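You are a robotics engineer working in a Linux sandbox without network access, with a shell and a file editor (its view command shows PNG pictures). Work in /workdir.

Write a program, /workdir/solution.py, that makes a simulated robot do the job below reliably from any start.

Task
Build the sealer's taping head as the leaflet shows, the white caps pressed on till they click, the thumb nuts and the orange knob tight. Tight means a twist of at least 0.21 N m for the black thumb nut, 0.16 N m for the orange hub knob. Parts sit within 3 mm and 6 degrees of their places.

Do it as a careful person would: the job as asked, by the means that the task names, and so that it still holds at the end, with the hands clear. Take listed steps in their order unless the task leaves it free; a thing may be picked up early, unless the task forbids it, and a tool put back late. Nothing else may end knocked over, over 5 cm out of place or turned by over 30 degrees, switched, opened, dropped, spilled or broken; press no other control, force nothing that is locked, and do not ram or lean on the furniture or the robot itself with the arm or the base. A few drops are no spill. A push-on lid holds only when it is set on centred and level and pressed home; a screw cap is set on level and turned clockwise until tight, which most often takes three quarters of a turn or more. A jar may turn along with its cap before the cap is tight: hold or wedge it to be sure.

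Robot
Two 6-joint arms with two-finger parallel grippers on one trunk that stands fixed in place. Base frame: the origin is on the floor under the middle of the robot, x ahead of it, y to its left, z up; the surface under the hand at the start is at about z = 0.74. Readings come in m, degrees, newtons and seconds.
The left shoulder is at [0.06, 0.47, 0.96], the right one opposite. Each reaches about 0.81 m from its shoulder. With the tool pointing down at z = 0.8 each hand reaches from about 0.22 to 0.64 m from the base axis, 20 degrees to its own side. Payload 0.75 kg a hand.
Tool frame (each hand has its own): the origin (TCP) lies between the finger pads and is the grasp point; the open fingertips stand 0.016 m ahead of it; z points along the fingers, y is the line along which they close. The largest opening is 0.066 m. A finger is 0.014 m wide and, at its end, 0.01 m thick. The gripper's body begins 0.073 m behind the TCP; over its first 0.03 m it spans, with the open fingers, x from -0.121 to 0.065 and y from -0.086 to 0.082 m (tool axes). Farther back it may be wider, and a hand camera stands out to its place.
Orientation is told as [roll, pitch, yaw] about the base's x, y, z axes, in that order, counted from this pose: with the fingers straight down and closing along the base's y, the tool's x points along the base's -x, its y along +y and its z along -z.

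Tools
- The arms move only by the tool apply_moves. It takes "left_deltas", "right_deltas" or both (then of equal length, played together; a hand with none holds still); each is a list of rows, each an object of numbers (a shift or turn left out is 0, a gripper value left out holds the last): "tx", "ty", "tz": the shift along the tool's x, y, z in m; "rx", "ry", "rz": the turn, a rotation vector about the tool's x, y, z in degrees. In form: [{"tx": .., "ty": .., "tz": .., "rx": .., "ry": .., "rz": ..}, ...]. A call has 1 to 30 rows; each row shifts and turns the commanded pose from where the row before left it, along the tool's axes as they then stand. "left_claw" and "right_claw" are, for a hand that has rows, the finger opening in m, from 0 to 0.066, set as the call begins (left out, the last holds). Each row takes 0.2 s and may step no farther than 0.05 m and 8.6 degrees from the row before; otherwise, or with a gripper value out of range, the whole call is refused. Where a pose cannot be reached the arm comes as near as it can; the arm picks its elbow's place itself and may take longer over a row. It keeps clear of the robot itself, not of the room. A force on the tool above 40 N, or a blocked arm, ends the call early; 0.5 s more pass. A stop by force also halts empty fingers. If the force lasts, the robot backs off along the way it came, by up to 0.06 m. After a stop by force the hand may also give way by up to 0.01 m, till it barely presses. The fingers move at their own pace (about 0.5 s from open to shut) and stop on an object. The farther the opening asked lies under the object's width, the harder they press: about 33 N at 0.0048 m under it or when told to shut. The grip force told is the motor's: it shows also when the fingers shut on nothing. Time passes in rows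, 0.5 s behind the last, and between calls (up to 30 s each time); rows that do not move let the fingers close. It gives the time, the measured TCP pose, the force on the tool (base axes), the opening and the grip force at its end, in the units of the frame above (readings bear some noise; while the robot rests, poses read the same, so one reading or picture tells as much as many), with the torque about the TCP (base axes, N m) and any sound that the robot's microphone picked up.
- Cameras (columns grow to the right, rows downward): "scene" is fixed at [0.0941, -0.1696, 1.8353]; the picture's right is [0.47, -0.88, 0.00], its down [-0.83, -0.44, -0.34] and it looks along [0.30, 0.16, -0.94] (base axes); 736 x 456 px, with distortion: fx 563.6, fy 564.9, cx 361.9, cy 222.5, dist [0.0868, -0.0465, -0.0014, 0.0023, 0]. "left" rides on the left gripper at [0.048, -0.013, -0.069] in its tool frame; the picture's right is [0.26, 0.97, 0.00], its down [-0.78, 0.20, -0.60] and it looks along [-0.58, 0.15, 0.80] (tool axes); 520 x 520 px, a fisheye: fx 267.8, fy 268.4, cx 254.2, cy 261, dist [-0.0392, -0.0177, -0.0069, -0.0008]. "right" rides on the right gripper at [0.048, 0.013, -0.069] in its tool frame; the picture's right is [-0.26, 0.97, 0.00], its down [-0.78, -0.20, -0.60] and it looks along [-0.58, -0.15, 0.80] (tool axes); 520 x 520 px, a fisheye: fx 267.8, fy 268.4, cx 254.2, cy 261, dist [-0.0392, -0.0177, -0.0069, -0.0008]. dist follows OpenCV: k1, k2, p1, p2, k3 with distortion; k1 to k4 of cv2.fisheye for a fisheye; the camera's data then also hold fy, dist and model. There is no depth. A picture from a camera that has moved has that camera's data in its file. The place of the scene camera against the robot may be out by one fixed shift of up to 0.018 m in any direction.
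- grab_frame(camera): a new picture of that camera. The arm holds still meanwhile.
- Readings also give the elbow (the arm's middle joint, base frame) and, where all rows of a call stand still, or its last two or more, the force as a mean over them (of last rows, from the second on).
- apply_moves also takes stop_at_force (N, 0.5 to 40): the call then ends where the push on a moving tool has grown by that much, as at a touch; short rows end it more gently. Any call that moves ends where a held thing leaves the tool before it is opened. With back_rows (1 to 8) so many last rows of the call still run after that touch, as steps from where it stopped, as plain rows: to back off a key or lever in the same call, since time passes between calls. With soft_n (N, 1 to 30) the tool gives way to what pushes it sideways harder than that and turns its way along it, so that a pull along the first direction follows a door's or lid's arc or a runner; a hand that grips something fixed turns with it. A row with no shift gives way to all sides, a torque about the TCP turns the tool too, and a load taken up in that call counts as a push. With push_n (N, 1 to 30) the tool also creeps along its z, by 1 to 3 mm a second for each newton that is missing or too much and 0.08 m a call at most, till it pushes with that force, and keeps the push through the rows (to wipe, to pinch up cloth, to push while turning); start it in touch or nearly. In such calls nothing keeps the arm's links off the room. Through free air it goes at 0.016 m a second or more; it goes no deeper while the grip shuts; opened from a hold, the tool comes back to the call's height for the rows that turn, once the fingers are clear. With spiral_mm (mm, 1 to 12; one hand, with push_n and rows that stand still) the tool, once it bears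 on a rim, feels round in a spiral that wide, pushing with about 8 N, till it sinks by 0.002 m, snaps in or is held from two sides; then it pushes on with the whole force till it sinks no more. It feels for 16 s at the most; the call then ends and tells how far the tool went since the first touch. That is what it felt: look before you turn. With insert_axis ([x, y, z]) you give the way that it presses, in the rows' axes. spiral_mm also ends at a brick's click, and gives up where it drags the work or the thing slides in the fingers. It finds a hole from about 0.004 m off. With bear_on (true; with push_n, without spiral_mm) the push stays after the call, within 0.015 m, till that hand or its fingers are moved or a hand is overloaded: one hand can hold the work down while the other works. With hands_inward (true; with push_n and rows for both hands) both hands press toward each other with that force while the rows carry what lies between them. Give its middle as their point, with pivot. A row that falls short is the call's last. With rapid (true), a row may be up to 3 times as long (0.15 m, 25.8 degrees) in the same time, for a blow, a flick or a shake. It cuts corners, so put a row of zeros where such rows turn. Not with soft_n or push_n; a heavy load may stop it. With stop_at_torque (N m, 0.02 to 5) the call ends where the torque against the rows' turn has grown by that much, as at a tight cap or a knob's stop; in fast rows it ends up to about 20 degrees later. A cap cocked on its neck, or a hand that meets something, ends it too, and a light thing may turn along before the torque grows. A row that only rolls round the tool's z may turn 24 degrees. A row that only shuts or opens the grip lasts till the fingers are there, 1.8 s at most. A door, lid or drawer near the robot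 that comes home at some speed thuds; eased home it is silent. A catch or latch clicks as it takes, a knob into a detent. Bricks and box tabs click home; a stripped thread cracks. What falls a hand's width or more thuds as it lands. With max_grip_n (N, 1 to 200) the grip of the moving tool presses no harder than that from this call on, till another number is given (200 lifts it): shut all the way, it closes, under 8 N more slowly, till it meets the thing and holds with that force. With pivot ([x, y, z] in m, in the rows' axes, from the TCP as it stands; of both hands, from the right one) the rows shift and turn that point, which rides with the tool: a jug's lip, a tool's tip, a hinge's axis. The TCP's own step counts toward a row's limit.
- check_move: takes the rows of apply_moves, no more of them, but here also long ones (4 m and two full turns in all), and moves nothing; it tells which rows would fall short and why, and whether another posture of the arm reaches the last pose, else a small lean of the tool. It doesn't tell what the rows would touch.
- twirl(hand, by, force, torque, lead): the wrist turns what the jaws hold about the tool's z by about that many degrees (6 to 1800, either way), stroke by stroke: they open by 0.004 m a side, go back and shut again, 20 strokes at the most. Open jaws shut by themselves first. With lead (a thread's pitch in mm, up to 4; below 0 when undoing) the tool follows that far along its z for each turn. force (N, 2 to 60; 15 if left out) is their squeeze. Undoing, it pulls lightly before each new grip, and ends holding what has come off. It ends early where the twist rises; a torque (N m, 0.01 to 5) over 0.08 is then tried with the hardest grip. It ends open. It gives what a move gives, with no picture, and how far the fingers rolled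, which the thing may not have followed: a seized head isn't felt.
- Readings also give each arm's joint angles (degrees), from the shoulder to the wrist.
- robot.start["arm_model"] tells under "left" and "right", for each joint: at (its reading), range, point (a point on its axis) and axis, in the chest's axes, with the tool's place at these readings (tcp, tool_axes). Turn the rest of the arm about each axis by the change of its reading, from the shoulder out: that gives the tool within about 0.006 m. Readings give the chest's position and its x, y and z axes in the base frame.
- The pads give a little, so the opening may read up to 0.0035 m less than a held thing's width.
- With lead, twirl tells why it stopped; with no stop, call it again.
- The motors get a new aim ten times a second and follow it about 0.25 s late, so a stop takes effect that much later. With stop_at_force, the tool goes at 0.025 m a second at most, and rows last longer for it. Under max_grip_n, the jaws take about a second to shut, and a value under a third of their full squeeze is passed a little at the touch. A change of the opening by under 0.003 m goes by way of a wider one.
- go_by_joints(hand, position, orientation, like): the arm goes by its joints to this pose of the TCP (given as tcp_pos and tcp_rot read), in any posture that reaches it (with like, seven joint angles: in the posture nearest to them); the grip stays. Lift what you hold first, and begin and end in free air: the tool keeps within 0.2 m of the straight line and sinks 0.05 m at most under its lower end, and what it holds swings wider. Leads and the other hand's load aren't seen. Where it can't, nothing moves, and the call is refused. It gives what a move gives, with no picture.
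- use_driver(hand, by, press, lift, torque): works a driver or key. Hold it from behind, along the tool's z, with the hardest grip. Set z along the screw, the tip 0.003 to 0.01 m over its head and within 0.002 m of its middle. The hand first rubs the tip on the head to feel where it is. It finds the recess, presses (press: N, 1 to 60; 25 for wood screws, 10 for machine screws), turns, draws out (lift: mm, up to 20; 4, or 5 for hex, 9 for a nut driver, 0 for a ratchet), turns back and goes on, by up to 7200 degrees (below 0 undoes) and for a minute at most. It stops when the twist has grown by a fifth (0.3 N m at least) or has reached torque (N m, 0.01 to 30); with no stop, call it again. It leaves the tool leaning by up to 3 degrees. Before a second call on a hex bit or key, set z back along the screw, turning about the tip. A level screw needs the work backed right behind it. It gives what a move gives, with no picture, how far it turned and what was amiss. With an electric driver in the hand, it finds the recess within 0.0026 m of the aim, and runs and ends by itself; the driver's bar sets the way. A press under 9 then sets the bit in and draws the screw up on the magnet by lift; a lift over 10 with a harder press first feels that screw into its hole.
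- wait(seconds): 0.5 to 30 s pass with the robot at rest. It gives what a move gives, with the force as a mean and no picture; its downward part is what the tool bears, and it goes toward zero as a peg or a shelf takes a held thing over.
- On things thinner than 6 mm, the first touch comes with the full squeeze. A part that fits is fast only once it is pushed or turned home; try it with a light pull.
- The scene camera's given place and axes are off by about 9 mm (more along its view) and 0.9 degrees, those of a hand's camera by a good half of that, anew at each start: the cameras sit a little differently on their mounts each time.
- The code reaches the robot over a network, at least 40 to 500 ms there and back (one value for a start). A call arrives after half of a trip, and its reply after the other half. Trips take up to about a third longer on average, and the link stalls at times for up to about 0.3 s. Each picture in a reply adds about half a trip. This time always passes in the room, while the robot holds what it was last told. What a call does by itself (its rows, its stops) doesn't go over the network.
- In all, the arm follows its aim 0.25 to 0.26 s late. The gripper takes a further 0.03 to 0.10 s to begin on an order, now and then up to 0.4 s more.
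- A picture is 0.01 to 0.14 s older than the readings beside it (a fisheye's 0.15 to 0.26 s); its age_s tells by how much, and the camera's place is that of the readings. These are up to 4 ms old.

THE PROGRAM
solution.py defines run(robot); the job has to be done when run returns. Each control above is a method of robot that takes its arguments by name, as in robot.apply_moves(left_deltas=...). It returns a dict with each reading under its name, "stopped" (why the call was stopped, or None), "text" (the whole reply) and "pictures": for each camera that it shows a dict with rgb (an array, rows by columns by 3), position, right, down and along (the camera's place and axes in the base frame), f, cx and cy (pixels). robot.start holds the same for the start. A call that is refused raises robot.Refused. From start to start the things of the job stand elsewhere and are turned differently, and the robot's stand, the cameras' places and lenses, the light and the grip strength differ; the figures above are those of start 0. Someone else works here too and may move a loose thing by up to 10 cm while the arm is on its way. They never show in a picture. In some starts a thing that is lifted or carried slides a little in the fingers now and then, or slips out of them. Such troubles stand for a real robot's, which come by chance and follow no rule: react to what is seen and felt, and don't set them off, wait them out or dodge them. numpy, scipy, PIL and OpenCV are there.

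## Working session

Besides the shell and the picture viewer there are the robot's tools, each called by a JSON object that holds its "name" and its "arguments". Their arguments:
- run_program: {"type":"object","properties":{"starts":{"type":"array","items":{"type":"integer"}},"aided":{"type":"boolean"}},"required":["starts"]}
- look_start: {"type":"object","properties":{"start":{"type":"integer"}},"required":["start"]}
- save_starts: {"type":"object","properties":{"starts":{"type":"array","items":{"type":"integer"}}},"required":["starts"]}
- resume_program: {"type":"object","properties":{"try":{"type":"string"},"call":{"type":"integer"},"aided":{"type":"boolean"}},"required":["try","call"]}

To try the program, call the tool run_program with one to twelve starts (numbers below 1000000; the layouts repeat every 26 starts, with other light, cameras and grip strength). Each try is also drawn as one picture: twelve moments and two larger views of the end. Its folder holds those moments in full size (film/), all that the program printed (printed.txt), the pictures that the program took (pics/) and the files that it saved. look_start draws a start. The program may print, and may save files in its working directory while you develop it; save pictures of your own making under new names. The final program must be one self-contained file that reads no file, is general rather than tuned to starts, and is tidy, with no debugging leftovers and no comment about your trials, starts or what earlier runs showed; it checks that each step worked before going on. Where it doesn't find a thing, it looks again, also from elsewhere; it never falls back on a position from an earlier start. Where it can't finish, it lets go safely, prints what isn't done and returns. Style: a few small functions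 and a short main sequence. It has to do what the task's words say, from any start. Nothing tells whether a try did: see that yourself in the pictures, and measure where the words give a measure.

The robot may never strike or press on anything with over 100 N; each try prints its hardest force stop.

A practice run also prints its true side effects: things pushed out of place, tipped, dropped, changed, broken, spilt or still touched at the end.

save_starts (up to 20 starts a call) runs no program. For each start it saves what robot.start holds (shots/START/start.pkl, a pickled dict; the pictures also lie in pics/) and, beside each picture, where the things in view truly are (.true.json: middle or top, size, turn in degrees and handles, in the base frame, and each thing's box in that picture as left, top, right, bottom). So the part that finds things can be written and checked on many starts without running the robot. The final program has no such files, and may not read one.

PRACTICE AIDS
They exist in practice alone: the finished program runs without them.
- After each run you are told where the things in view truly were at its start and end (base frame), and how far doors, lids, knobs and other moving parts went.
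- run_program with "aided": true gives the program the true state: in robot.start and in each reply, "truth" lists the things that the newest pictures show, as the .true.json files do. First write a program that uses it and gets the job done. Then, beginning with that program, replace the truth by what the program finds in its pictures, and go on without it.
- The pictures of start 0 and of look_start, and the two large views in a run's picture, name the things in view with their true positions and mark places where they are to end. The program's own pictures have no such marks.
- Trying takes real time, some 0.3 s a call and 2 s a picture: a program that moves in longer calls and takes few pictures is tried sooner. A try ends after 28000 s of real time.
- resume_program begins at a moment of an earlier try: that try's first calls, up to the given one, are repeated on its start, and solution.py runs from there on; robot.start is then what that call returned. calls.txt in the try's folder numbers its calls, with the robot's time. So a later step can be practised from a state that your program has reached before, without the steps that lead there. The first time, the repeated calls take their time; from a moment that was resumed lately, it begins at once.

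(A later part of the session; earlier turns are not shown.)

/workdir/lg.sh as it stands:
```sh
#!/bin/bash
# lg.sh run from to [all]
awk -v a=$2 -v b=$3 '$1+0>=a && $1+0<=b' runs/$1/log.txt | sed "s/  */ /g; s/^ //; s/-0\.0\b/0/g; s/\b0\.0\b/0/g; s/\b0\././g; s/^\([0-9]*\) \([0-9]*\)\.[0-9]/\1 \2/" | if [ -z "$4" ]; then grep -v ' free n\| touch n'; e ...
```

{"name": "run_program", "arguments": {"starts": [0,1,2,4,9,11,14,16]}}

```text
start 0: the program ran to its end; ended at 1409 s after 552 calls; force stops 3, the hardest at 45 N; side effects: none; picture: runs/012_start0/film.png
truly, at the start (base frame, m): black swing arm middle [0.431, 0.262, 0.773], turned -6.0 degrees; red rubber roller middle [0.364, -0.282, 0.775], turned -178.0 degrees; blue swing arm middle [0.608, 0.241, 0.773], turned -1.0 degrees; black rubber roller middle [0.463, -0.461, 0.765], turned 17.0 degrees; link bar middle [0.476, 0.342, 0.76], turned -4.0 degrees; white guide roller middle [0.419, -0.364, 0.777], turned 73.0 degrees; knurled brass roller middle [0.734, -0.269, 0.767], turned -71.0 degrees; white guide roller middle [0.463, -0.315, 0.777], turned 57.0 degrees; spacer tube middle [0.364, -0.15, 0.77], turned 67.0 degrees; spacer tube middle [0.346, -0.101, 0.77], turned -9.0 degrees; spacer tube middle [0.495, -0.258, 0.78], turned -76.0 degrees; yellow cover plate middle [0.521, 0.487, 0.773], turned 11.0 degrees; tape hub middle [0.603, -0.056, 0.773], turned -168.0 degrees; small tape roll middle [0.56, 0.132, 0.764], turned 76.0 degrees; axle cap middle [0.604, 0.026, 0.747], turned -153.0 degrees; axle cap middle [0.657, -0.151, 0.747], turned 122.0 degrees
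truly, at the end (base frame, m): black swing arm middle [0.431, 0.262, 0.773], turned -6.0 degrees; red rubber roller middle [0.364, -0.282, 0.775], turned -178.0 degrees; blue swing arm middle [0.608, 0.241, 0.773], turned -1.0 degrees; black rubber roller middle [0.463, -0.461, 0.765], turned 17.0 degrees; link bar middle [0.476, 0.342, 0.76], turned -4.0 degrees; white guide roller middle [0.419, -0.364, 0.777], turned 73.0 degrees; knurled brass roller middle [0.734, -0.269, 0.767], turned -71.0 degrees; white guide roller middle [0.463, -0.315, 0.777], turned 57.0 degrees; spacer tube middle [0.391, 0.063, 0.786], turned 13.0 degrees; yellow cover plate middle [0.431, 0.049, 0.833], turned -90.0 degrees; tape hub middle [0.564, 0.021, 0.789], turned -162.0 degrees; small tape roll middle [0.56, 0.132, 0.764], turned 76.0 degrees; axle cap middle [0.604, 0.026, 0.747], turned -153.0 degrees; axle cap middle [0.657, -0.151, 0.747], turned 122.0 degrees; black thumb nut middle [0.468, -0.084, 0.835], turned -58.0 degrees; black thumb nut middle [0.442, -0.035, 0.829], turned 164.0 degrees

start 1: the program ran to its end; ended at 1302 s after 556 calls; force stops 1, the hardest at 40 N; side effects: none; picture: runs/012_start1/film.png
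truly, at the start (base frame, m): black swing arm middle [0.317, 0.085, 0.773], turned 69.0 degrees; red rubber roller middle [0.424, -0.219, 0.775], turned -76.0 degrees; blue swing arm middle [0.552, 0.272, 0.773], turned 31.0 degrees; black rubber roller middle [0.334, -0.46, 0.765], turned 30.0 degrees; link bar middle [0.524, 0.366, 0.76], turned 4.0 degrees; white guide roller middle [0.324, -0.078, 0.767], turned -21.0 degrees; knurled brass roller middle [0.339, -0.258, 0.777], turned 44.0 degrees; white guide roller middle [0.502, -0.415, 0.767], turned -41.0 degrees; spacer tube middle [0.564, -0.303, 0.78], turned -170.0 degrees; spacer tube middle [0.656, -0.105, 0.77], turned 70.0 degrees; spacer tube middle [0.423, -0.294, 0.78], turned 139.0 degrees; yellow cover plate middle [0.54, 0.505, 0.773], turned 16.0 degrees; tape hub middle [0.563, -0.077, 0.773], turned -152.0 degrees; small tape roll middle [0.544, 0.135, 0.764], turned -109.0 degrees; axle cap middle [0.445, -0.361, 0.757], turned 102.0 degrees; axle cap middle [0.607, -0.177, 0.757], turned -15.0 degrees
truly, at the end (base frame, m): black swing arm middle [0.317, 0.085, 0.773], turned 69.0 degrees; red rubber roller middle [0.424, -0.219, 0.775], turned -76.0 degrees; blue swing arm middle [0.552, 0.272, 0.773], turned 31.0 degrees; black rubber roller middle [0.334, -0.46, 0.765], turned 30.0 degrees; link bar middle [0.524, 0.366, 0.76], turned 4.0 degrees; white guide roller middle [0.324, -0.078, 0.767], turned -21.0 degrees; knurled brass roller middle [0.339, -0.258, 0.777], turned 44.0 degrees; white guide roller middle [0.502, -0.415, 0.767], turned -41.0 degrees; spacer tube middle [0.39, 0.062, 0.786], turned 54.0 degrees; yellow cover plate middle [0.429, 0.051, 0.833], turned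 -90.0 degrees; tape hub middle [0.564, 0.02, 0.789], turned -179.0 degrees; small tape roll middle [0.548, 0.142, 0.764], turned -117.0 degrees; axle cap middle [0.445, -0.361, 0.757], turned 102.0 degrees; axle cap middle [0.607, -0.177, 0.757], turned -15.0 degrees; black thumb nut middle [0.468, -0.084, 0.828], turned 128.0 degrees; black thumb nut middle [0.391, 0.062, 0.836], turned -91.0 degrees

start 2: the program ran to its end; ended at 1777 s after 757 calls; force stops 1, the hardest at 40 N; side effects: none; picture: runs/012_start2/film.png
truly, at the start (base frame, m): black swing arm middle [0.326, 0.337, 0.773], turned 19.0 degrees; red rubber roller middle [0.533, 0.158, 0.765], turned 82.0 degrees; blue swing arm middle [0.285, 0.137, 0.773], turned -44.0 degrees; black rubber roller middle [0.304, -0.415, 0.765], turned 113.0 degrees; link bar middle [0.48, 0.418, 0.76], turned -10.0 degrees; white guide roller middle [0.628, -0.187, 0.767], turned 98.0 degrees; knurled brass roller middle [0.282, -0.003, 0.767], turned -144.0 degrees; white guide roller middle [0.39, -0.264, 0.777], turned -33.0 degrees; spacer tube middle [0.293, -0.148, 0.78], turned -166.0 degrees; spacer tube middle [0.633, -0.313, 0.77], turned -149.0 degrees; spacer tube middle [0.335, -0.308, 0.78], turned 168.0 degrees; yellow cover plate middle [0.488, 0.556, 0.773], turned 17.0 degrees; tape hub middle [0.481, -0.038, 0.773], turned 41.0 degrees; small tape roll middle [0.535, 0.292, 0.764], turned -33.0 degrees; axle cap middle [0.287, 0.054, 0.747], turned 156.0 degrees; axle cap middle [0.403, -0.215, 0.757], turned 153.0 degrees
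truly, at the end (base frame, m): black swing arm middle [0.326, 0.337, 0.773], turned 19.0 degrees; red rubber roller middle [0.533, 0.158, 0.765], turned 82.0 degrees; blue swing arm middle [0.304, 0.402, 0.773], turned -45.0 degrees; black rubber roller middle [0.304, -0.415, 0.765], turned 113.0 degrees; link bar middle [0.48, 0.418, 0.76], turned -10.0 degrees; white guide roller middle [0.628, -0.187, 0.767], turned 98.0 degrees; knurled brass roller middle [0.282, -0.003, 0.767], turned -144.0 degrees; white guide roller middle [0.39, -0.264, 0.777], turned -33.0 degrees; spacer tube middle [0.419, 0.235, 0.786], turned -46.0 degrees; spacer tube middle [0.341, 0.111, 0.786], turned -158.0 degrees; yellow cover plate middle [0.379, 0.101, 0.833], turned -90.0 degrees; tape hub middle [0.5, -0.055, 0.773], turned 41.0 degrees; small tape roll middle [0.535, 0.292, 0.764], turned -33.0 degrees; axle cap middle [0.287, 0.054, 0.747], turned 156.0 degrees; black thumb nut middle [0.418, -0.034, 0.828], turned 117.0 degrees; black thumb nut middle [0.418, 0.234, 0.828], turned -101.0 degrees

start 4: the program ran to its end; ended at 1403 s after 486 calls; force stops 2, the hardest at 45 N; side effects: th nut1 is still touched; picture: runs/012_start4/film.png
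truly, at the start (base frame, m): black swing arm middle [0.359, 0.31, 0.773], turned -19.0 degrees; red rubber roller middle [0.712, -0.3, 0.765], turned 90.0 degrees; blue swing arm middle [0.326, 0.146, 0.773], turned -86.0 degrees; black rubber roller middle [0.519, -0.202, 0.775], turned 70.0 degrees; link bar middle [0.453, 0.397, 0.76], turned -4.0 degrees; white guide roller middle [0.63, -0.187, 0.777], turned -19.0 degrees; knurled brass roller middle [0.331, 0.058, 0.767], turned -98.0 degrees; white guide roller middle [0.442, -0.183, 0.777], turned -60.0 degrees; spacer tube middle [0.438, -0.255, 0.78], turned -151.0 degrees; spacer tube middle [0.323, -0.124, 0.77], turned -172.0 degrees; spacer tube middle [0.446, -0.453, 0.77], turned 42.0 degrees; yellow cover plate middle [0.432, 0.543, 0.773], turned 162.0 degrees; tape hub middle [0.627, -0.089, 0.773], turned 81.0 degrees; small tape roll middle [0.61, 0.274, 0.764], turned 67.0 degrees; axle cap middle [0.327, -0.421, 0.747], turned -134.0 degrees; axle cap middle [0.424, -0.41, 0.747], turned -40.0 degrees
truly, at the end (base frame, m): black swing arm middle [0.359, 0.31, 0.773], turned -19.0 degrees; red rubber roller middle [0.712, -0.3, 0.765], turned 90.0 degrees; blue swing arm middle [0.326, 0.146, 0.773], turned -86.0 degrees; black rubber roller middle [0.519, -0.202, 0.775], turned 70.0 degrees; link bar middle [0.453, 0.397, 0.76], turned -4.0 degrees; white guide roller middle [0.63, -0.187, 0.777], turned -19.0 degrees; knurled brass roller middle [0.331, 0.058, 0.767], turned -98.0 degrees; white guide roller middle [0.442, -0.183, 0.777], turned -60.0 degrees; spacer tube middle [0.469, -0.083, 0.786], turned 4.0 degrees; spacer tube middle [0.391, 0.061, 0.786], turned -6.0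 degrees; yellow cover plate middle [0.43, 0.051, 0.833], turned -90.0 degrees; tape hub middle [0.627, -0.089, 0.773], turned 81.0 degrees; small tape roll middle [0.61, 0.274, 0.764], turned 67.0 degrees; axle cap middle [0.327, -0.421, 0.747], turned -134.0 degrees; axle cap middle [0.424, -0.41, 0.747], turned -40.0 degrees; black thumb nut middle [0.291, -0.09, 0.748], turned 99.0 degrees

start 9: the program ran to its end; ended at 1334 s after 568 calls; force stops 0; side effects: none; picture: runs/012_start9/film.png
truly, at the start (base frame, m): black swing arm middle [0.326, 0.116, 0.773], turned -114.0 degrees; red rubber roller middle [0.584, -0.297, 0.775], turned 19.0 degrees; blue swing arm middle [0.525, 0.196, 0.773], turned -7.0 degrees; black rubber roller middle [0.463, -0.578, 0.765], turned 145.0 degrees; link bar middle [0.522, 0.275, 0.76], turned -11.0 degrees; white guide roller middle [0.561, -0.593, 0.767], turned 72.0 degrees; knurled brass roller middle [0.551, -0.524, 0.767], turned -1.0 degrees; white guide roller middle [0.739, -0.452, 0.767], turned 161.0 degrees; spacer tube middle [0.68, -0.316, 0.77], turned -45.0 degrees; spacer tube middle [0.356, -0.341, 0.78], turned -28.0 degrees; spacer tube middle [0.347, -0.251, 0.77], turned 136.0 degrees; yellow cover plate middle [0.599, 0.379, 0.773], turned -21.0 degrees; tape hub middle [0.554, -0.165, 0.773], turned 103.0 degrees; small tape roll middle [0.581, 0.02, 0.764], turned -124.0 degrees; axle cap middle [0.351, -0.534, 0.747], turned 127.0 degrees; axle cap middle [0.323, -0.189, 0.747], turned 63.0 degrees
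truly, at the end (base frame, m): black swing arm middle [0.393, 0.034, 0.789], turned -143.0 degrees; red rubber roller middle [0.347, 0.0, 0.787], turned 84.0 degrees; blue swing arm middle [0.38, -0.127, 0.789], turned 146.0 degrees; black rubber roller middle [0.344, -0.103, 0.786], turned 84.0 degrees; link bar middle [0.413, -0.031, 0.775], turned -105.0 degrees; white guide roller middle [0.467, 0.009, 0.783], turned -156.0 degrees; knurled brass roller middle [0.457, -0.05, 0.783], turned -106.0 degrees; white guide roller middle [0.739, -0.452, 0.767], turned 161.0 degrees; spacer tube middle [0.68, -0.316, 0.77], turned -45.0 degrees; spacer tube middle [0.356, -0.341, 0.78], turned -28.0 degrees; spacer tube middle [0.347, -0.251, 0.77], turned 136.0 degrees; yellow cover plate middle [0.599, 0.379, 0.773], turned -21.0 degrees; tape hub middle [0.554, -0.165, 0.773], turned 103.0 degrees; small tape roll middle [0.581, 0.02, 0.764], turned -124.0 degrees; axle cap middle [0.36, 0.01, 0.821], turned -51.0 degrees; axle cap middle [0.347, -0.001, 0.821], turned -117.0 degrees

start 11: the program ran to its end; ended at 1054 s after 465 calls; force stops 0; side effects: none; picture: runs/012_start11/film.png
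truly, at the start (base frame, m): black swing arm middle [0.284, 0.112, 0.773], turned 66.0 degrees; red rubber roller middle [0.403, -0.624, 0.765], turned -88.0 degrees; blue swing arm middle [0.461, 0.127, 0.773], turned -75.0 degrees; black rubber roller middle [0.62, -0.594, 0.765], turned 167.0 degrees; link bar middle [0.544, 0.267, 0.76], turned 21.0 degrees; white guide roller middle [0.751, -0.34, 0.767], turned -124.0 degrees; knurled brass roller middle [0.528, -0.617, 0.767], turned 164.0 degrees; white guide roller middle [0.304, -0.493, 0.777], turned -69.0 degrees; spacer tube middle [0.47, -0.239, 0.77], turned 71.0 degrees; spacer tube middle [0.317, -0.558, 0.77], turned 57.0 degrees; spacer tube middle [0.675, -0.344, 0.77], turned 132.0 degrees; yellow cover plate middle [0.473, 0.338, 0.773], turned -160.0 degrees; tape hub middle [0.562, -0.219, 0.773], turned -74.0 degrees; small tape roll middle [0.543, -0.05, 0.764], turned -35.0 degrees; axle cap middle [0.287, -0.184, 0.747], turned -64.0 degrees; axle cap middle [0.563, -0.379, 0.757], turned -177.0 degrees
truly, at the end (base frame, m): black swing arm middle [0.344, -0.015, 0.789], turned -144.0 degrees; red rubber roller middle [0.296, -0.05, 0.787], turned 33.0 degrees; blue swing arm middle [0.333, -0.174, 0.789], turned 141.0 degrees; black rubber roller middle [0.255, -0.21, 0.764], turned -64.0 degrees; link bar middle [0.364, -0.079, 0.775], turned -105.0 degrees; white guide roller middle [0.751, -0.34, 0.767], turned -124.0 degrees; knurled brass roller middle [0.528, -0.617, 0.767], turned 164.0 degrees; white guide roller middle [0.304, -0.493, 0.777], turned -69.0 degrees; spacer tube middle [0.47, -0.239, 0.77], turned 71.0 degrees; spacer tube middle [0.675, -0.344, 0.77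], turned 132.0 degrees; yellow cover plate middle [0.473, 0.338, 0.773], turned -160.0 degrees; tape hub middle [0.562, -0.219, 0.773], turned -74.0 degrees; small tape roll middle [0.543, -0.05, 0.764], turned -35.0 degrees; axle cap middle [0.258, -0.104, 0.747], turned -124.0 degrees; axle cap middle [0.563, -0.379, 0.757], turned -177.0 degrees; black thumb nut middle [0.507, -0.401, 0.758], turned 20.0 degrees

start 14: the program ran to its end; ended at 1346 s after 512 calls; force stops 4, the hardest at 40 N; side effects: th nut0 is still touched; th nut2 is still touched; picture: runs/012_start14/film.png
truly, at the start (base frame, m): black swing arm middle [0.296, 0.122, 0.773], turned -74.0 degrees; red rubber roller middle [0.734, -0.344, 0.765], turned 112.0 degrees; blue swing arm middle [0.494, 0.216, 0.773], turned 15.0 degrees; black rubber roller middle [0.517, -0.487, 0.765], turned -85.0 degrees; link bar middle [0.549, 0.315, 0.76], turned 0.0 degrees; white guide roller middle [0.626, -0.28, 0.767], turned -176.0 degrees; knurled brass roller middle [0.281, -0.028, 0.767], turned 9.0 degrees; white guide roller middle [0.355, -0.203, 0.767], turned 26.0 degrees; spacer tube middle [0.289, -0.465, 0.77], turned 26.0 degrees; spacer tube middle [0.626, -0.377, 0.747], turned -92.0 degrees; spacer tube middle [0.601, -0.156, 0.77], turned 124.0 degrees; yellow cover plate middle [0.601, 0.474, 0.772], turned -157.0 degrees; tape hub middle [0.505, -0.126, 0.773], turned -105.0 degrees; small tape roll middle [0.541, 0.056, 0.764], turned -93.0 degrees; axle cap middle [0.277, -0.208, 0.747], turned -72.0 degrees; axle cap middle [0.302, -0.109, 0.747], turned -123.0 degrees
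truly, at the end (base frame, m): black swing arm middle [0.343, 0.252, 0.773], turned -74.0 degrees; red rubber roller middle [0.734, -0.344, 0.765], turned 112.0 degrees; blue swing arm middle [0.494, 0.216, 0.773], turned 15.0 degrees; black rubber roller middle [0.517, -0.487, 0.765], turned -85.0 degrees; link bar middle [0.549, 0.315, 0.76], turned 0.0 degrees; white guide roller middle [0.626, -0.28, 0.767], turned -176.0 degrees; knurled brass roller middle [0.281, -0.028, 0.767], turned 9.0 degrees; white guide roller middle [0.355, -0.203, 0.767], turned 26.0 degrees; spacer tube middle [0.417, -0.134, 0.786], turned 57.0 degrees; yellow cover plate middle [0.38, 0.0, 0.833], turned -90.0 degrees; tape hub middle [0.505, -0.126, 0.773], turned -105.0 degrees; small tape roll middle [0.541, 0.056, 0.764], turned -93.0 degrees; axle cap middle [0.277, -0.208, 0.747], turned -72.0 degrees; axle cap middle [0.302, -0.109, 0.747], turned -123.0 degrees; black thumb nut middle [0.418, -0.134, 0.836], turned -92.0 degrees; black thumb nut middle [0.418, 0.134, 0.828], turned 142.0 degrees

start 16: the program ran to its end; ended at 1317 s after 522 calls; force stops 0; side effects: none; picture: runs/012_start16/film.png
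truly, at the start (base frame, m): black swing arm middle [0.384, 0.225, 0.773], turned 171.0 degrees; red rubber roller middle [0.369, -0.509, 0.765], turned -57.0 degrees; blue swing arm middle [0.566, 0.238, 0.773], turned 10.0 degrees; black rubber roller middle [0.63, -0.478, 0.765], turned -161.0 degrees; link bar middle [0.382, 0.311, 0.76], turned -11.0 degrees; white guide roller middle [0.277, -0.259, 0.777], turned 84.0 degrees; knurled brass roller middle [0.28, -0.142, 0.767], turned 15.0 degrees; white guide roller middle [0.265, -0.314, 0.777], turned 119.0 degrees; spacer tube middle [0.387, -0.206, 0.758], turned 1.0 degrees; spacer tube middle [0.552, -0.183, 0.77], turned 116.0 degrees; spacer tube middle [0.463, -0.117, 0.77], turned 21.0 degrees; yellow cover plate middle [0.405, 0.497, 0.769], turned 8.0 degrees; tape hub middle [0.555, -0.092, 0.773], turned -58.0 degrees; small tape roll middle [0.537, 0.099, 0.764], turned 137.0 degrees; axle cap middle [0.504, -0.286, 0.757], turned -178.0 degrees; axle cap middle [0.261, -0.046, 0.747], turned 113.0 degrees
truly, at the end (base frame, m): black swing arm middle [0.384, 0.225, 0.773], turned 171.0 degrees; red rubber roller middle [0.369, -0.509, 0.765], turned -57.0 degrees; blue swing arm middle [0.566, 0.238, 0.773], turned 10.0 degrees; black rubber roller middle [0.63, -0.478, 0.765], turned -161.0 degrees; link bar middle [0.382, 0.311, 0.76], turned -11.0 degrees; white guide roller middle [0.277, -0.259, 0.777], turned 84.0 degrees; knurled brass roller middle [0.28, -0.142, 0.767], turned 15.0 degrees; white guide roller middle [0.265, -0.314, 0.777], turned 119.0 degrees; spacer tube middle [0.341, 0.012, 0.786], turned 67.0 degrees; spacer tube middle [0.418, -0.134, 0.786], turned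 -20.0 degrees; yellow cover plate middle [0.38, 0.001, 0.833], turned -90.0 degrees; tape hub middle [0.555, -0.092, 0.773], turned -58.0 degrees; small tape roll middle [0.537, 0.099, 0.764], turned 137.0 degrees; axle cap middle [0.504, -0.286, 0.757], turned -178.0 degrees; axle cap middle [0.261, -0.046, 0.747], turned 113.0 degrees; black thumb nut middle [0.418, -0.134, 0.828], turned -89.0 degrees
```

```bash
cd /workdir; for s in 0 1 2 4 9 11 14 16; do echo "== $s"; ./lg.sh 012_start$s 0 9999 | grep -E 'SEATED|RECOVER|UNFIN|Error|MOVE_AWAY' | grep -v CHECK_ | cut -c1-110 | awk '{printf "%s; ", $0} END {print ""}' | sed 's/lifted/l/g; s/sup/s/g; s/SEATED/S/g'; done
```

```text
== 0
95 237 S tube [-.4 -.5 1.4][-.1 -.3 59.6] l 1.4 s .54; 126 300 S tube [-.2 -.3 .4][-.2 -1.4 -165.0] l .5 s .39; 151 354 S tube [-.3 .3 1.8][0 -.8 90.4] l 1.9 s .50; 175 404 S cover [1.2 -.6 .4][0 .4 -.1] l .9 s .70; 299 719 S nut [-.4 .6 -.6][-.6 -.1 50.3] l -.5 s .23; 335 832 RECOVER stopped in row 6 (right hand): the held thing left the tool; the commanded pose is now the mea; 403 1021 RECOVER stopped in row 3 (right hand): the force on the tool passed its limit at 41 N (the readings a; 412 1051 RECOVER the nut is not where it was; 432 1104 RECOVER something is in the way of the fingers at the nut; 447 1149 RECOVER the nut is not where it was; 467 1201 RECOVER something is in the way of the fingers at the nut; 491 1262 RECOVER stopped in row 28 (right hand): the held thing left the tool; the commanded pose is now the m; 502 1288 UNFINISHED the nut could not be fitted; 502 1288 MOVE_AWAY cap(603 25 746 t0L s0.44); 502 1288 MOVE_AWAY cap(603 25 746 t0L s0.44); 502 1288 MOVE_AWAY cap(603 25 746 t0L s0.44); 502 1288 MOVE_AWAY cap(603 25 746 t0L s0.44); 502 1288 MOVE_AWAY cap(603 25 746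 t0L s0.44); 502 1288 MOVE_AWAY cap(603 25 746 t0L s0.44); 502 1288 MOVE_AWAY cap(603 25 746 t0L s0.44); 502 1288 MOVE_AWAY cap(603 25 746 t0L s0.44); 502 1288 UNFINISHED the nut could not be fitted; 502 1288 MOVE_AWAY cap(603 25 746 t0L s0.44); 502 1288 MOVE_AWAY cap(603 25 746 t0L s0.44); 502 1288 MOVE_AWAY cap(603 25 746 t0L s0.44); 502 1288 MOVE_AWAY cap(603 25 746 t0L s0.44); 511 1334 RECOVER something is in the way of the fingers at the hub; 552 1408 S hub [-.8 -.1 .8][-.5 -.3 77.4] l 1.2 s .30; 
== 1
109 270 S tube [-.5 .2 .4][0 -.5 14.7] l .4 s .55; 139 328 S tube [.3 -.2 1.2][-1.4 .6 -134.9] l 1.4 s .48; 168 380 S tube [-.1 -.6 1.0][.2 -1.1 -15.3] l 1.1 s .51; 168 380 MOVE_AWAY roll(545 135 764 t0L s0.45); 186 419 MOVE_AWAY roll(550 142 764 t0L s0.30); 225 484 S cover [.1 .9 .7][0 .4 -.1] l 1.2 s .69; 364 835 S nut [.2 -.5 -1.0][.5 -.1 70.3] l -.8 s .26; 485 1139 S nut [.4 .3 0][-.1 .4 36.1] l .1 s .28; 515 1215 RECOVER stopped in row 4 (right hand): the force on the tool passed its limit at 40 N (the readings a; 515 1215 UNFINISHED there is no room to put the nut down; 516 1217 RECOVER stopped in row 3 (right hand): the held thing left the tool; the commanded pose is now the me; 556 1302 S hub [.2 .6 -.6][-.2 -.1 60.8] l -.4 s .29; 
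== 2
94 234 S tube [.6 .2 1.0][-.2 -.6 120.7] l 1.1 s .49; 125 293 S tube [-.6 0 1.0][.6 -.5 -105.0] l 1.1 s .56; 152 353 S tube [-.6 -.6 1.5][0 .7 -15.7] l 1.6 s .48; 152 353 MOVE_AWAY hub(482 -37 773 t0L s0.36); 169 387 MOVE_AWAY blue arm(285 138 773 t0L s0.47); 188 428 MOVE_AWAY nut(448 109 752 t28 s0.33); 207 472 MOVE_AWAY nut(305 82 748 t0L s0.37); 247 541 S cover [-1.1 .7 .6][0 .3 0] l 1.1 s .66; 367 887 S nut [1.1 0 3.0][.5 1.2 46.4] l 3.3 s .25; 496 1215 S nut [.8 .1 -.6][.3 .7 40.3] l -.4 s .29; 611 1433 NOT S nut [.9 .2 3.4][-.3 1.0 28.9] l 3.6 s .25; 623 1462 RECOVER stopped in row 12 (left hand): the held thing left the tool; the commanded pose is now the me; 757 1777 UNFINISHED no nut was found; 
== 4
91 248 S tube [-.1 -.6 1.3][.1 -.4 59.3] l 1.4 s .53; 121 315 S tube [.5 -.1 .6][.1 1.3 150.0] l .7 s .41; 149 373 S tube [-.5 -.1 .4][.9 -.3 -45.1] l .6 s .53; 172 423 S cover [-.7 .2 1.7][.1 .4 -.2] l 2.5 s .64; 291 778 RECOVER the fingers missed the nut; 347 954 RECOVER the nut did not go onto its post; 358 989 RECOVER the nut is not where it was; 434 1236 RECOVER the nut did not go onto its post; 486 1402 RECOVER the nut did not go onto its post; 486 1402 UNFINISHED there is no room to put the nut down; 
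== 9
88 221 S black arm [-.1 .2 .5][-.1 .2 -.2] l .6 s .31; 136 321 S blue arm [-.2 -.3 -.9][-.1 0 -.7] l -.8 s .39; 162 371 S link [-.4 1.1 -1.6][0 .8 .1] l 0 s .61; 199 468 S red roller [-1.0 -1.9 .6][1.7 6.3 -149.8] l 2.6 s .52; 199 468 MOVE_AWAY nut(306 -129 749 t0L s0.51); 237 555 S black roller [.3 -1.7 .8][2.6 -5.1 148.4] l 2.6 s .51; 259 599 NOT S cap [1.5 -1.7 7.4][1.8 -.7 45.2] l 7.7 s .53; 291 666 RECOVER the cap is not on its post; 326 768 S cap [.3 -.8 .1][.2 .7 -29.9] l .2 s .43; 330 794 RECOVER the cap is not where it was; 343 825 RECOVER the cap is not where it was; 473 1135 UNFINISHED no cap was found; 500 1202 RECOVER the white roller is not on its post; 540 1280 S white roller [.1 .3 .3][-.5 -.3 15.1] l .4 s .37; 568 1333 S brass roller [0 0 .7][.5 -.4 -104.9] l .9 s .23; 
== 11
92 232 S black arm [.2 0 .1][-.1 0 .9] l .2 s .35; 139 328 S blue arm [.5 -.1 0][.1 -.5 -.1] l .8 s .47; 167 388 NOT S link [-.6 -2.2 8.0][2.7 -1.7 -1.6] l 11.4 s .77; 195 440 NOT S link [-.1 .7 6.2][1.7 1.5 .1] l 9.2 s .57; 217 476 S link [.2 1.1 -.1][.9 -.9 -.1] l 1.8 s .61; 221 487 RECOVER the red roller is not where it was; 283 644 NOT S red roller [0 -2.2 3.6][3.9 3.8 -74.9] l 5.7 s .45; 308 701 S red roller [-.4 1.9 -.5][-.6 -.1 -74.3] l -.3 s .75; 308 701 MOVE_AWAY cap(287 -185 746 t0L s0.40); 360 815 RECOVER the black roller is not on its post; 377 852 RECOVER something is in the way of the fingers at the black roller; 393 888 RECOVER something is in the way of the fingers at the black roller; 408 923 RECOVER something is in the way of the fingers at the black roller; 423 958 RECOVER something is in the way of the fingers at the black roller; 441 997 RECOVER something is in the way of the fingers at the black roller; 456 1032 RECOVER something is in the way of the fingers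 at the black roller; 465 1054 UNFINISHED the black roller could not be fitted; 
== 14
90 228 S tube [.2 .6 1.3][.7 -.8 .1] l 1.4 s .47; 117 280 S tube [-.6 -.6 .1][-.2 -.2 30.2] l .1 s .49; 141 344 S tube [-.3 -.7 .2][-.8 -.2 167.3] l .3 s .52; 141 344 MOVE_AWAY black arm(296 121 773 t0L s0.47); 183 431 S cover [.6 -.7 1.1][.2 .6 .2] l 2.2 s .73; 206 495 RECOVER the nut is not where it was; 241 610 RECOVER the nut is not where it was; 258 658 RECOVER the nut is not where it was; 274 703 RECOVER the nut is not where it was; 420 1094 S nut [-.4 .2 -1.5][-.5 -.1 111.2] l -1.3 s .22; 446 1171 RECOVER stopped in row 3 (right hand): the force on the tool passed its limit at 40 N (the readings a; 472 1245 RECOVER stopped in row 5 (right hand): the force on the tool passed its limit at 40 N (the readings a; 512 1345 RECOVER stopped in row 4 (right hand): the force on the tool passed its limit at 40 N (the readings a; 512 1345 UNFINISHED there is no room to put the nut down; 
== 16
91 223 S tube [.3 .1 .4][1.0 -.6 -45.0] l .5 s .48; 120 274 S tube [-.3 -.3 .8][.3 -.4 -135.3] l .8 s .54; 148 323 S tube [-.2 -.7 .1][0 -.6 0] l .2 s .54; 175 374 S cover [-.6 .3 .7][.1 .3 .1] l 1.4 s .61; 318 745 S nut [-.2 -.3 .4][.5 -.3 -.8] l .5 s .25; 458 1157 S nut [.3 .2 -.9][-.2 .1 -15.0] l -.9 s .25; 509 1288 RECOVER the fingers missed the nut; 522 1317 MOVE_AWAY link(382 311 761 t0L s0.46); 522 1317 MOVE_AWAY link(382 311 761 t0L s0.46); 522 1317 MOVE_AWAY link(382 311 761 t0L s0.46); 522 1317 MOVE_AWAY link(382 311 761 t0L s0.46); 522 1317 MOVE_AWAY link(382 311 761 t0L s0.46); 522 1317 MOVE_AWAY link(382 311 761 t0L s0.46); 522 1317 MOVE_AWAY link(382 311 761 t0L s0.46); 522 1317 UNFINISHED the nut could not be fitted; 
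```

```bash
cd /workdir; W=330 ./lg.sh 012_start0 120 330 | grep -v ' cam v' | head -120
```

```text
123 296 CHECK_SEATED
126 300 fit tube v126 moved [.2 .3 .4][1.0 -.2 0] sup .39/128 at [466.9 -84.7 786.2] 
126 300 SEATED tube [-.2 -.3 .4][-.2 -1.4 -165.0] lifted .5 sup .39
126 300 MOVE tube(493 -259 780 t0L s0.48) right cost .4 open 34 tilt 20>20 tcp [1.6 -.9 42.7] final [390.3 61.3 756.0]
128 306 fit tube v128 moved [.5 0 0][-.1 .1 0] sup .49/141 at [493.9 -258.8 780.1] 
130 309 fit tube v130 moved [.1 -.1 -.2][-.1 0 0] sup .44/141 at [494.0 -258.9 779.9] 
135 317 call right_claw=0 gap 15.3 grip 33.2 F[2.9 3.2 7.2] T[-.12 .29 -.13] 
135 317 AIM_AT
138 325 fit tube v138 moved [0 -.2 -.7][.1 -1.2 -.3] sup .53/128 at [388.7 59.5 883.0] 
140 328 fit tube v140 moved [.1 0 -.1][0 -.1 0] sup .52/127 at [388.3 59.0 868.6] 
147 349 call push_n=8 spiral_mm=3 gap 15.3 grip 33.1 F[-1.1 -2.3 5.5] T[.35 -.12 .06] the right tool went since the first touch: [-.0026, -.0021, -.0731] | stopped in row 2 (right hand): it sank and bears again, or is held from two sides
147 349 . []
147 349 pressed to [391.7 63.9 757.0]
147 349 LOWER
148 350 CHECK_SEATED
151 354 fit tube v151 moved [.3 .3 1.8][-.5 -.5 0] sup .50/127 at [389.8 61.2 787.6] 
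151 354 SEATED tube [-.3 .3 1.8][0 -.8 90.4] lifted 1.9 sup .50
151 354 MOVE cover(520 486 773 t0L s0.61) left cost 0 open 40 tilt 0>0 tcp [8.1 .5 24.0] final [429.3 49.2 816.0]
155 369 fit cover v155 moved [.1 -.2 .3][-.1 -.2 0] sup .74/355 at [520.4 486.2 773.7] 
157 371 fit cover v157 moved [.1 .1 0][.1 0 0] sup .69/330 at [520.5 486.3 773.7] 
162 379 call left_claw=0 gap 22.9 grip 33.3 F[7.3 .7 -1.1] T[.05 .38 -.05] 
162 379 AIM_AT
165 388 fit cover v165 moved [0 .2 1.0][-.4 -.5 .3] sup .53/247 at [431.9 49.6 865.1] 
167 390 fit cover v167 moved [.1 .2 .1][0 .1 0] sup .52/245 at [431.0 47.9 855.6] 
171 399 call push_n=8 spiral_mm=3 gap 22.9 grip 33.4 F[1.4 -1.4 2.0] T[.00 .03 .01] the left tool went since the first touch: [-.0004, .0003, -.0126] | stopped in row 2 (left hand): it sank and bears again, or is held from two sides
171 399 . []
171 399 pressed to [429.7 48.9 815.2]
171 399 LOWER
172 400 CHECK_SEATED
175 404 fit cover v175 moved [1.2 -.6 .4][0 .4 -.3] sup .70/330 at [430.6 48.5 833.2] 
175 404 SEATED cover [1.2 -.6 .4][0 .4 -.1] lifted .9 sup .70
175 404 MOVE nut(323 -55 748 t0L s0.49) left cost .3 open 45 tilt 10>10 tcp [-1.4 .8 19.9] final [467.5 183.1 820.0]
178 426 fit nut v178 moved [.3 -.1 0][0 0 0] sup .41/102 at [322.9 -55.6 748.2] 
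180 428 fit nut v180 moved [.3 -.1 -.8][0 0 0] sup .28/102 at [323.2 -55.7 747.4] 
185 436 call left_claw=0 gap 27.0 grip 33.8 F[4.4 -7.9 -.8] T[-.28 -.04 .01] 
185 436 AIM_AT
188 444 fit nut v188 moved [-.6 .1 8.3][-.2 3.7 .1] sup .29/102 at [467.7 182.9 854.9] 
190 447 fit nut v190 moved [0 0 .2][-.2 -.3 .2] sup .29/102 at [468.7 182.0 847.5] 
194 469 call push_n=8 spiral_mm=3 gap 27.0 grip 33.0 F[-9.5 4.2 7.5] T[-.09 -.23 -.02] the left tool went since the first touch: [-.0015, .0015, -.0003]
194 469 pressed to [467.6 182.6 825.5]
196 479 STROKE 0 of -240 h 5.5 > 3.9 turned 239 False
203 494 call left_claw=0 gap 26.6 grip 32.8 F[8.8 -7.0 -.7] T[.11 -.03 .03] 
205 502 STROKE 1 of -240 h 1.6 > .4 turned 240 False
211 515 call left_claw=0 gap 26.1 grip 32.1 F[6.5 -3.3 0] T[.12 .04 -.03] 
213 524 STROKE 2 of -240 h -.2 > -1.4 turned 239 False
219 536 call left_claw=0 gap 26.2 grip 33.0 F[-13.3 10.7 2.6] T[-.32 -.14 -.02] 
220 539 call stop_at_torque=.3 gap 26.2 grip 32.7 F[-6.0 5.0 -6.4] T[-.04 -.31 -.08] stopped in row 6 (left hand): the torque grew by the amount asked
220 539 . []
220 539 STROKE 3 of -240 h -1.6 > -1.7 turned 27 True
226 547 call left_claw=0 gap 26.6 grip 33.2 F[8.1 -5.1 .4] T[.05 .01 -.02] 
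228 555 STROKE 4 of -240 h -3.7 > -5.1 turned 240 False
233 567 call left_claw=0 gap 26.1 grip 32.9 F[-10.2 9.9 -.1] T[-.31 -.20 -.04] 
235 577 STROKE 5 of -240 h -4.9 > -6.0 turned 240 False
240 589 call left_claw=0 gap 26.1 grip 33.2 F[-12.7 11.0 1.0] T[-.42 -.28 -.02] 
242 599 STROKE 6 of -240 h -4.2 > -5.4 turned 240 False
247 611 call left_claw=0 gap 26.2 grip 32.8 F[-5.0 5.4 8.6] T[-.10 -.01 .00] 
248 613 call stop_at_torque=.3 gap 26.2 grip 33.7 F[-5.5 5.7 -6.5] T[-.05 -.17 -.06] stopped in row 5 (left hand): the torque grew by the amount asked
248 613 . []
248 613 STROKE 7 of -240 h -5.3 > -5.1 turned 19 True
254 621 call left_claw=0 gap 26.7 grip 33.2 F[2.1 -2.2 -1.2] T[.04 -.01 -.03] 
256 629 STROKE 8 of -240 h -6.5 > -7.7 turned 240 False
262 642 call left_claw=0 gap 26.7 grip 33.2 F[-8.0 8.2 6.9] T[-.16 -.07 -.05] 
264 652 STROKE 9 of -240 h -9.0 > -10.1 turned 240 False
270 666 call left_claw=0 gap 26.6 grip 32.5 F[-3.0 2.3 -1.7] T[-.10 -.32 -.07] 
272 677 STROKE 10 of -240 h -10.2 > -10.4 turned 240 False
278 690 call left_claw=0 gap 26.2 grip 32.8 F[-7.6 6.8 6.3] T[.27 -.05 -.02] 
279 693 call stop_at_torque=.3 gap 26.2 grip 32.8 F[-6.1 6.0 -5.1] T[-.08 -.18 -.16] stopped in row 5 (left hand): the torque grew by the amount asked
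279 693 . []
279 693 STROKE 11 of -240 h -10.6 > -10.6 turned 19 True
285 700 call left_claw=0 gap 26.6 grip 33.2 F[-5.4 8.9 10.2] T[-.04 -.23 -.02] 
286 702 call stop_at_torque=.3 gap 26.4 grip 33.2 F[-7.2 6.1 -5.1] T[-.20 -.38 -.22] stopped in row 5 (left hand): the torque grew by the amount asked
286 702 . []
286 702 STROKE 12 of -240 h -10.7 > -10.5 turned 19 True
292 710 call left_claw=0 gap 26.4 grip 32.8 F[-8.1 8.8 11.0] T[.08 -.20 -.06] 
293 712 call stop_at_torque=.3 gap 26.5 grip 33.2 F[-6.7 6.0 -4.9] T[-.23 -.14 -.24] stopped in row 5 (left hand): the torque grew by the amount asked
293 712 . []
293 712 STROKE 13 of -240 h -10.7 > -10.7 turned 24 True
296 715 CHECK_SEATED
299 719 fit nut v299 moved [.2 .7 -.6][-.6 .2 0] sup .23/102 at [467.0 183.8 827.2] 
299 719 SEATED nut [-.4 .6 -.6][-.6 -.1 50.3] lifted -.5 sup .23
299 719 MOVE nut(566 -190 758 t0L s0.60) right cost .2 open 45 tilt 5>5 tcp [-.7 -.4 20.0] final [467.0 -84.9 820.0]
302 744 fit nut v302 moved [.3 .2 -.1][0 0 0] sup .48/102 at [566.0 -189.9 758.1] 
304 747 fit nut v304 moved [.2 .1 -.3][0 0 0] sup .40/102 at [566.2 -189.8 757.8] 
310 757 call right_claw=0 gap 26.3 grip 33.2 F[-11.6 -6.0 2.1] T[.15 -.21 -.01] 
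310 757 AIM_AT
313 764 fit nut v313 moved [-.3 -.2 -1.4][.1 9.9 0] sup .20/112 at [468.6 -86.3 865.7] 
315 768 fit nut v315 moved [.3 .1 -.6][-.1 -1.3 0] sup .18/109 at [469.1 -86.4 849.8] 
321 794 call push_n=8 spiral_mm=3 gap 26.3 grip 32.8 F[6.1 5.4 16.9] T[-.27 .37 .16] the right tool went since the first touch: [.0001, -.0005, 0]
321 794 pressed to [468.7 -85.2 829.6]
322 796 AIM_AT
324 799 fit nut v324 moved [-3.3 0 1.2][0 .9 0] sup .24/116 at [466.8 -86.3 853.7] 
326 801 fit nut v326 moved [-.1 0 .3][0 -.4 0] sup .26/116 at [470.2 -89.0 843.0] 
```

```bash
cd /workdir; for s in 1 2 4 14 16; do echo "== $s"; grep -E -A14 'TWIRL' runs/012_start$s/log.txt | grep -vE '^(left|right|chest|time)' | grep -v ' fit \| cam \| free \| touch ' | cut -c1-420 | head -12; grep 'call hand=.*by=' runs/012_start$s/log.txt | cut -c1-500;  done; for s in 1 2 4 14 16; do echo "== $s"; ./lg.sh 012_start$s 0 999 | grep -E 'STROKE|MOVE nut' | sed 's/^[0-9]* [0-9]* STROKE [0-9]* of//; s/turned//; s/False//; s/ h / /; s/ > />/' | awk '{printf "%s;", $0} END {print ""}' | sed 's/;\([0-9]* [0-9]* MOVE\)/\n\1/g' | cut -c1-520; done
```

```text
== 1
== 2
== 4
== 14
== 16
== 1
225 484 MOVE nut(515 -276 758 t0L s0.54) right cost 3.0 open 45 tilt 0>0 tcp [0 0 20.0] via [314.0 -44.0 740.0]
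243 528 MOVE nut(315 -45 748 t0L s0.32) left cost .5 open 45 tilt 5>5 tcp [-.7 .4 20.0] final [468.7 183.9 820.0]; -240 4.9>4.5  240 ; -240 4.6>3.6  240 ; -240 3.8>2.9  240 ; -240 3.9>3.0  240 ; -240 4.4>3.5  240 ; -240 3.9>3.0  240 ; -240 3.9>3.2  240 ; -240 3.6>2.8  240 ; -240 3.9>7.6  234 True; -240 3.3>3.3  4 True; -240 1.8>1.5  32 True; -240 -1.2>-1.3  3 True; -240 -3.3>-3.4  3 True; -240 -4.0>-3.8  3 True
364 835 MOVE nut(356 -367 758 t0L s0.56) right cost .2 open 45 tilt 0>0 tcp [0 0 20.0] final [468.5 -84.1 820.0]; -240 3.5>2.1  239 ; -240 -.6>-1.5  239 ; -240 -2.9>-3.4  240 ; -240 -2.9>-3.1  123 True; -240 -3.3>-3.5  240 ; -240 -3.3>-3.4  158 True; -240 -3.5>-3.6  240 ; -240 -3.2>-3.5  239 ; -240 -3.1>-3.4  154 True; -240 -3.5>-3.2  125 True; -240 -3.3>-3.3  214 True; -240 -3.4>-3.4  7 True; -240 -1.6>-1.9  9 True; -240 -1.3>-1.5  10 True
485 1139 MOVE nut(611 -434 748 t0L s0.58) right cost 2.4 open 45 tilt 25>25 tcp [-2.5 4.4 21.9] final [391.7 62.0 820.0];
== 2
188 428 MOVE nut(448 109 752 t28 s0.33) left cost 3.0 open 45 tilt 14>25 tcp [5.1 -3.0 25.7] via [304.0 86.0 740.0]
207 472 MOVE nut(305 82 748 t0L s0.37) left cost .8 open 45 tilt 5>5 tcp [.9 -.5 23.0] via [264.0 80.0 740.0]
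247 541 MOVE nut(264 79 748 t0L s0.32) left cost .2 open 45 tilt 5>5 tcp [.8 -.2 20.0] final [417.8 235.2 820.0]; -240 5.2>3.7  239 ; -240 3.7>2.7  240 ; -240 2.7>1.8  240 ; -240 1.7>1.1  240 ; -240 1.9>1.6  239 ; -240 1.8>1.5  240 ; -240 2.2>1.5  239 ; -240 2.8>2.2  240 ; -240 3.0>2.7  239 ; -240 2.7>3.2  190 True; -240 1.6>.7  193 True; -240 1.2>2.2  197 True; -240 .2>-2.0  190 True; -240 1.6>.8  194 True
367 887 MOVE nut(378 -368 748 t0L s0.56) right cost .2 open 45 tilt 0>0 tcp [0 0 20.0] final [418.3 -32.8 820.0]; -240 3.6>2.8  240 ; -240 1.0>.3  240 ; -240 2.1>1.4  240 ; -240 1.9>1.0  240 ; -240 .4>-.1  240 ; -240 .3>-.4  240 ; -240 .5>-.5  240 ; -240 .6>-.1  240 ; -240 1.0>.3  240 ; -240 0>-.1  239 ; -240 -.4>-.5  22 True; -240 -.8>-.7  21 True; -240 -2.6>-2.6  23 True; -240 -3.7>-3.5  238 ; -240 -5.1>-5.3  35 True
496 1215 MOVE nut(498 -386 748 t0L s0.61) right cost 3.0 open 45 tilt 30>30 tcp [-3.0 -5.2 21.4] final [341.1 113.0 820.0]; -60 5.3>5.2  60 ; -60 6.7>6.7  60 ; -60 5.6>5.1  60 ; -60 4.7>4.3  60 ; -60 4.7>4.4  60 ; -60 4.6>4.3  60 ; -60 5.2>5.0  61 ; -60 5.8>5.4  60 ; -60 4.7>4.3  60 ; -60 4.8>4.3  60 ; -60 4.9>4.7  60 ; -60 5.3>4.9  60 ; -60 5.2>5.1  60 ; -60 5.2>4.8  60 ; -60 4.4>4.4  60 ; -60 4.6>4.1  60 
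611 1433 MOVE nut(342 113 831 t1 s0.25) left cost .2 open 45 tilt -1>0 tcp [0 0 20.0] final [341.1 113.0 820.0];
== 4
172 423 MOVE nut(329 -67 748 t0L s0.52) left cost .5 open 45 tilt 10>10 tcp [-1.5 .4 19.9] final [468.3 183.8 820.0]; -240 5.2>4.0  239 ; -240 4.2>3.1  240 ; -240 3.4>2.6  240 ; -240 3.6>2.9  240 ; -240 3.3>2.7  239 ; -240 3.6>2.5  240 ; -240 3.9>2.8  240 ; -240 4.1>3.3  239 ; -240 4.2>3.3  240 ; -240 4.3>.7  85 True; -240 4.0>4.1  4 True; -240 2.0>-3.0  128 True; -240 1.3>-.6  51 True
303 807 MOVE nut(549 84 748 t0L s0.67) left cost 2.0 open 45 tilt -10>-10 tcp [-2.0 .5 24.8] final [468.3 183.8 820.0]
355 978 MOVE nut(321 -77 748 t0L s0.31) left cost .5 open 45 tilt 10>10 tcp [-1.5 .4 19.9] final [468.3 183.8 820.0]
371 1026 MOVE nut(395 -128 760 t0L s0.53) right cost 3.1 open 45 tilt 10>10 tcp [-.8 -1.4 19.9] via [314.0 -50.0 740.0]
385 1074 MOVE nut(314 -50 748 t0L s0.34) left cost .5 open 45 tilt 0>0 tcp [0 0 20.0] final [468.3 183.8 820.0]
442 1257 MOVE nut(317 253 748 t0L s0.34) left cost .2 open 45 tilt 5>5 tcp [.8 0 20.0] final [468.3 183.8 820.0];
== 14
183 431 MOVE nut(281 -307 759 t0L s0.47) right cost 2.5 open 45 tilt 10>10 tcp [0 1.6 19.9] via [266.0 8.0 740.0]
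199 473 MOVE nut(267 7 748 t0L s0.23) left cost .3 open 45 tilt 10>10 tcp [0 1.6 19.9] final [418.1 133.8 820.0]
218 522 MOVE nut(491 -421 758 t0L s0.52) right cost 2.5 open 45 tilt 10>10 tcp [1.1 -1.1 19.9] via [266.0 8.0 740.0]
234 580 MOVE nut(265 17 748 t0L s0.22) left cost .5 open 45 tilt -15>-15 tcp [1.6 -1.6 19.7] final [418.1 133.8 820.0]
254 639 MOVE nut(266 17 765 t0L s0.35) left cost .2 open 45 tilt 5>5 tcp [-.4 .7 20.0] final [418.1 133.8 820.0]
270 684 MOVE nut(266 17 765 t0L s0.36) left cost .3 open 45 tilt -5>-5 tcp [.2 -.8 20.0] final [418.1 133.8 820.0]
286 728 MOVE nut(266 17 764 t0L s0.36) left cost .2 open 45 tilt 5>5 tcp [-.2 .8 20.0] final [418.1 133.8 820.0]; -240 5.4>4.7  240 ; -240 4.5>3.6  240 ; -240 4.4>3.3  241 ; -240 4.3>4.4  25 True; -240 2.4>1.3  240 ; -240 1.4>.5  240 ; -240 1.3>.2  240 ; -240 .9>.1  240 ; -240 .5>-.1  240 ; -240 .2>-.4  238 True; -240 -3.0>-3.0  5 True; -240 -3.0>-3.4  83 True; -240 -3.0>-3.6  42 True; -240 -3.5>-3.3  9 True
420 1094 MOVE nut(378 -533 748 t0L s0.56) right cost .2 open 45 tilt 0>0 tcp [0 0 20.0] final [418.2 -134.2 820.0]
454 1189 MOVE nut(265 -155 748 t0L s0.30) right cost .2 open 45 tilt 0>0 tcp [0 0 20.0] final [418.2 -134.2 820.0]
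483 1272 MOVE nut(267 7 748 t0L s0.50) right cost .4 open 45 tilt 10>10 tcp [-1.4 .8 19.9] final [418.2 -134.2 820.0];
== 16
175 374 MOVE nut(578 -279 758 t0L s0.55) right cost 2.5 open 45 tilt 10>10 tcp [-1.1 1.1 19.9] via [266.0 0 740.0]
192 428 MOVE nut(266 -0 748 t0L s0.32) left cost .3 open 45 tilt 10>10 tcp [-1.1 1.1 19.9] final [418.4 133.7 820.0]; -240 5.1>3.8  240 ; -240 .3>-.5  239 ; -240 -.8>-.9  19 True; -240 -2.2>-3.1  240 ; -240 -2.3>-2.9  240 ; -240 -3.3>-3.1  240 ; -240 -3.3>-3.0  34 True; -240 -3.0>-3.2  240 ; -240 -3.0>-3.0  240 ; -240 -3.2>-3.2  42 True; -240 -2.0>-3.0  240 ; -240 -2.1>-2.9  158 True; -240 -3.0>-3.0  15 True; -240 -3.3>-3.6  92 True
318 745 MOVE nut(403 -338 758 t0L s0.55) right cost .2 open 45 tilt 0>0 tcp [0 0 20.0] final [417.8 -134.3 820.0]; -240 4.8>3.5  239 ; -240 3.4>2.4  240 ; -240 3.6>2.5  240 ; -240 3.2>2.0  240 ; -240 1.1>.4  240 ; -240 -.2>-1.0  240 ; -240 .3>-.6  240 ; -240 0>-.7  240 ; -240 .4>-.6  240 ; -240 -.3>-1.3  239 ; -240 -.1>-1.1  240 ; -240 -.4>-1.6  239 ; -240 -.9>-1.5  239 ; -240 -.6>-1.5  240 ; -240 -.7>-1.1  239 ; -240 -1.3>-1.1  239 
458 1157 MOVE nut(563 -449 753 t90L s0.38) right cost 5.4 open 34 tilt 40>-50 tcp [9.2 0 18.7] final [341.1 11.8 820.0]; -60 1.8>1.7  360 ;
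```

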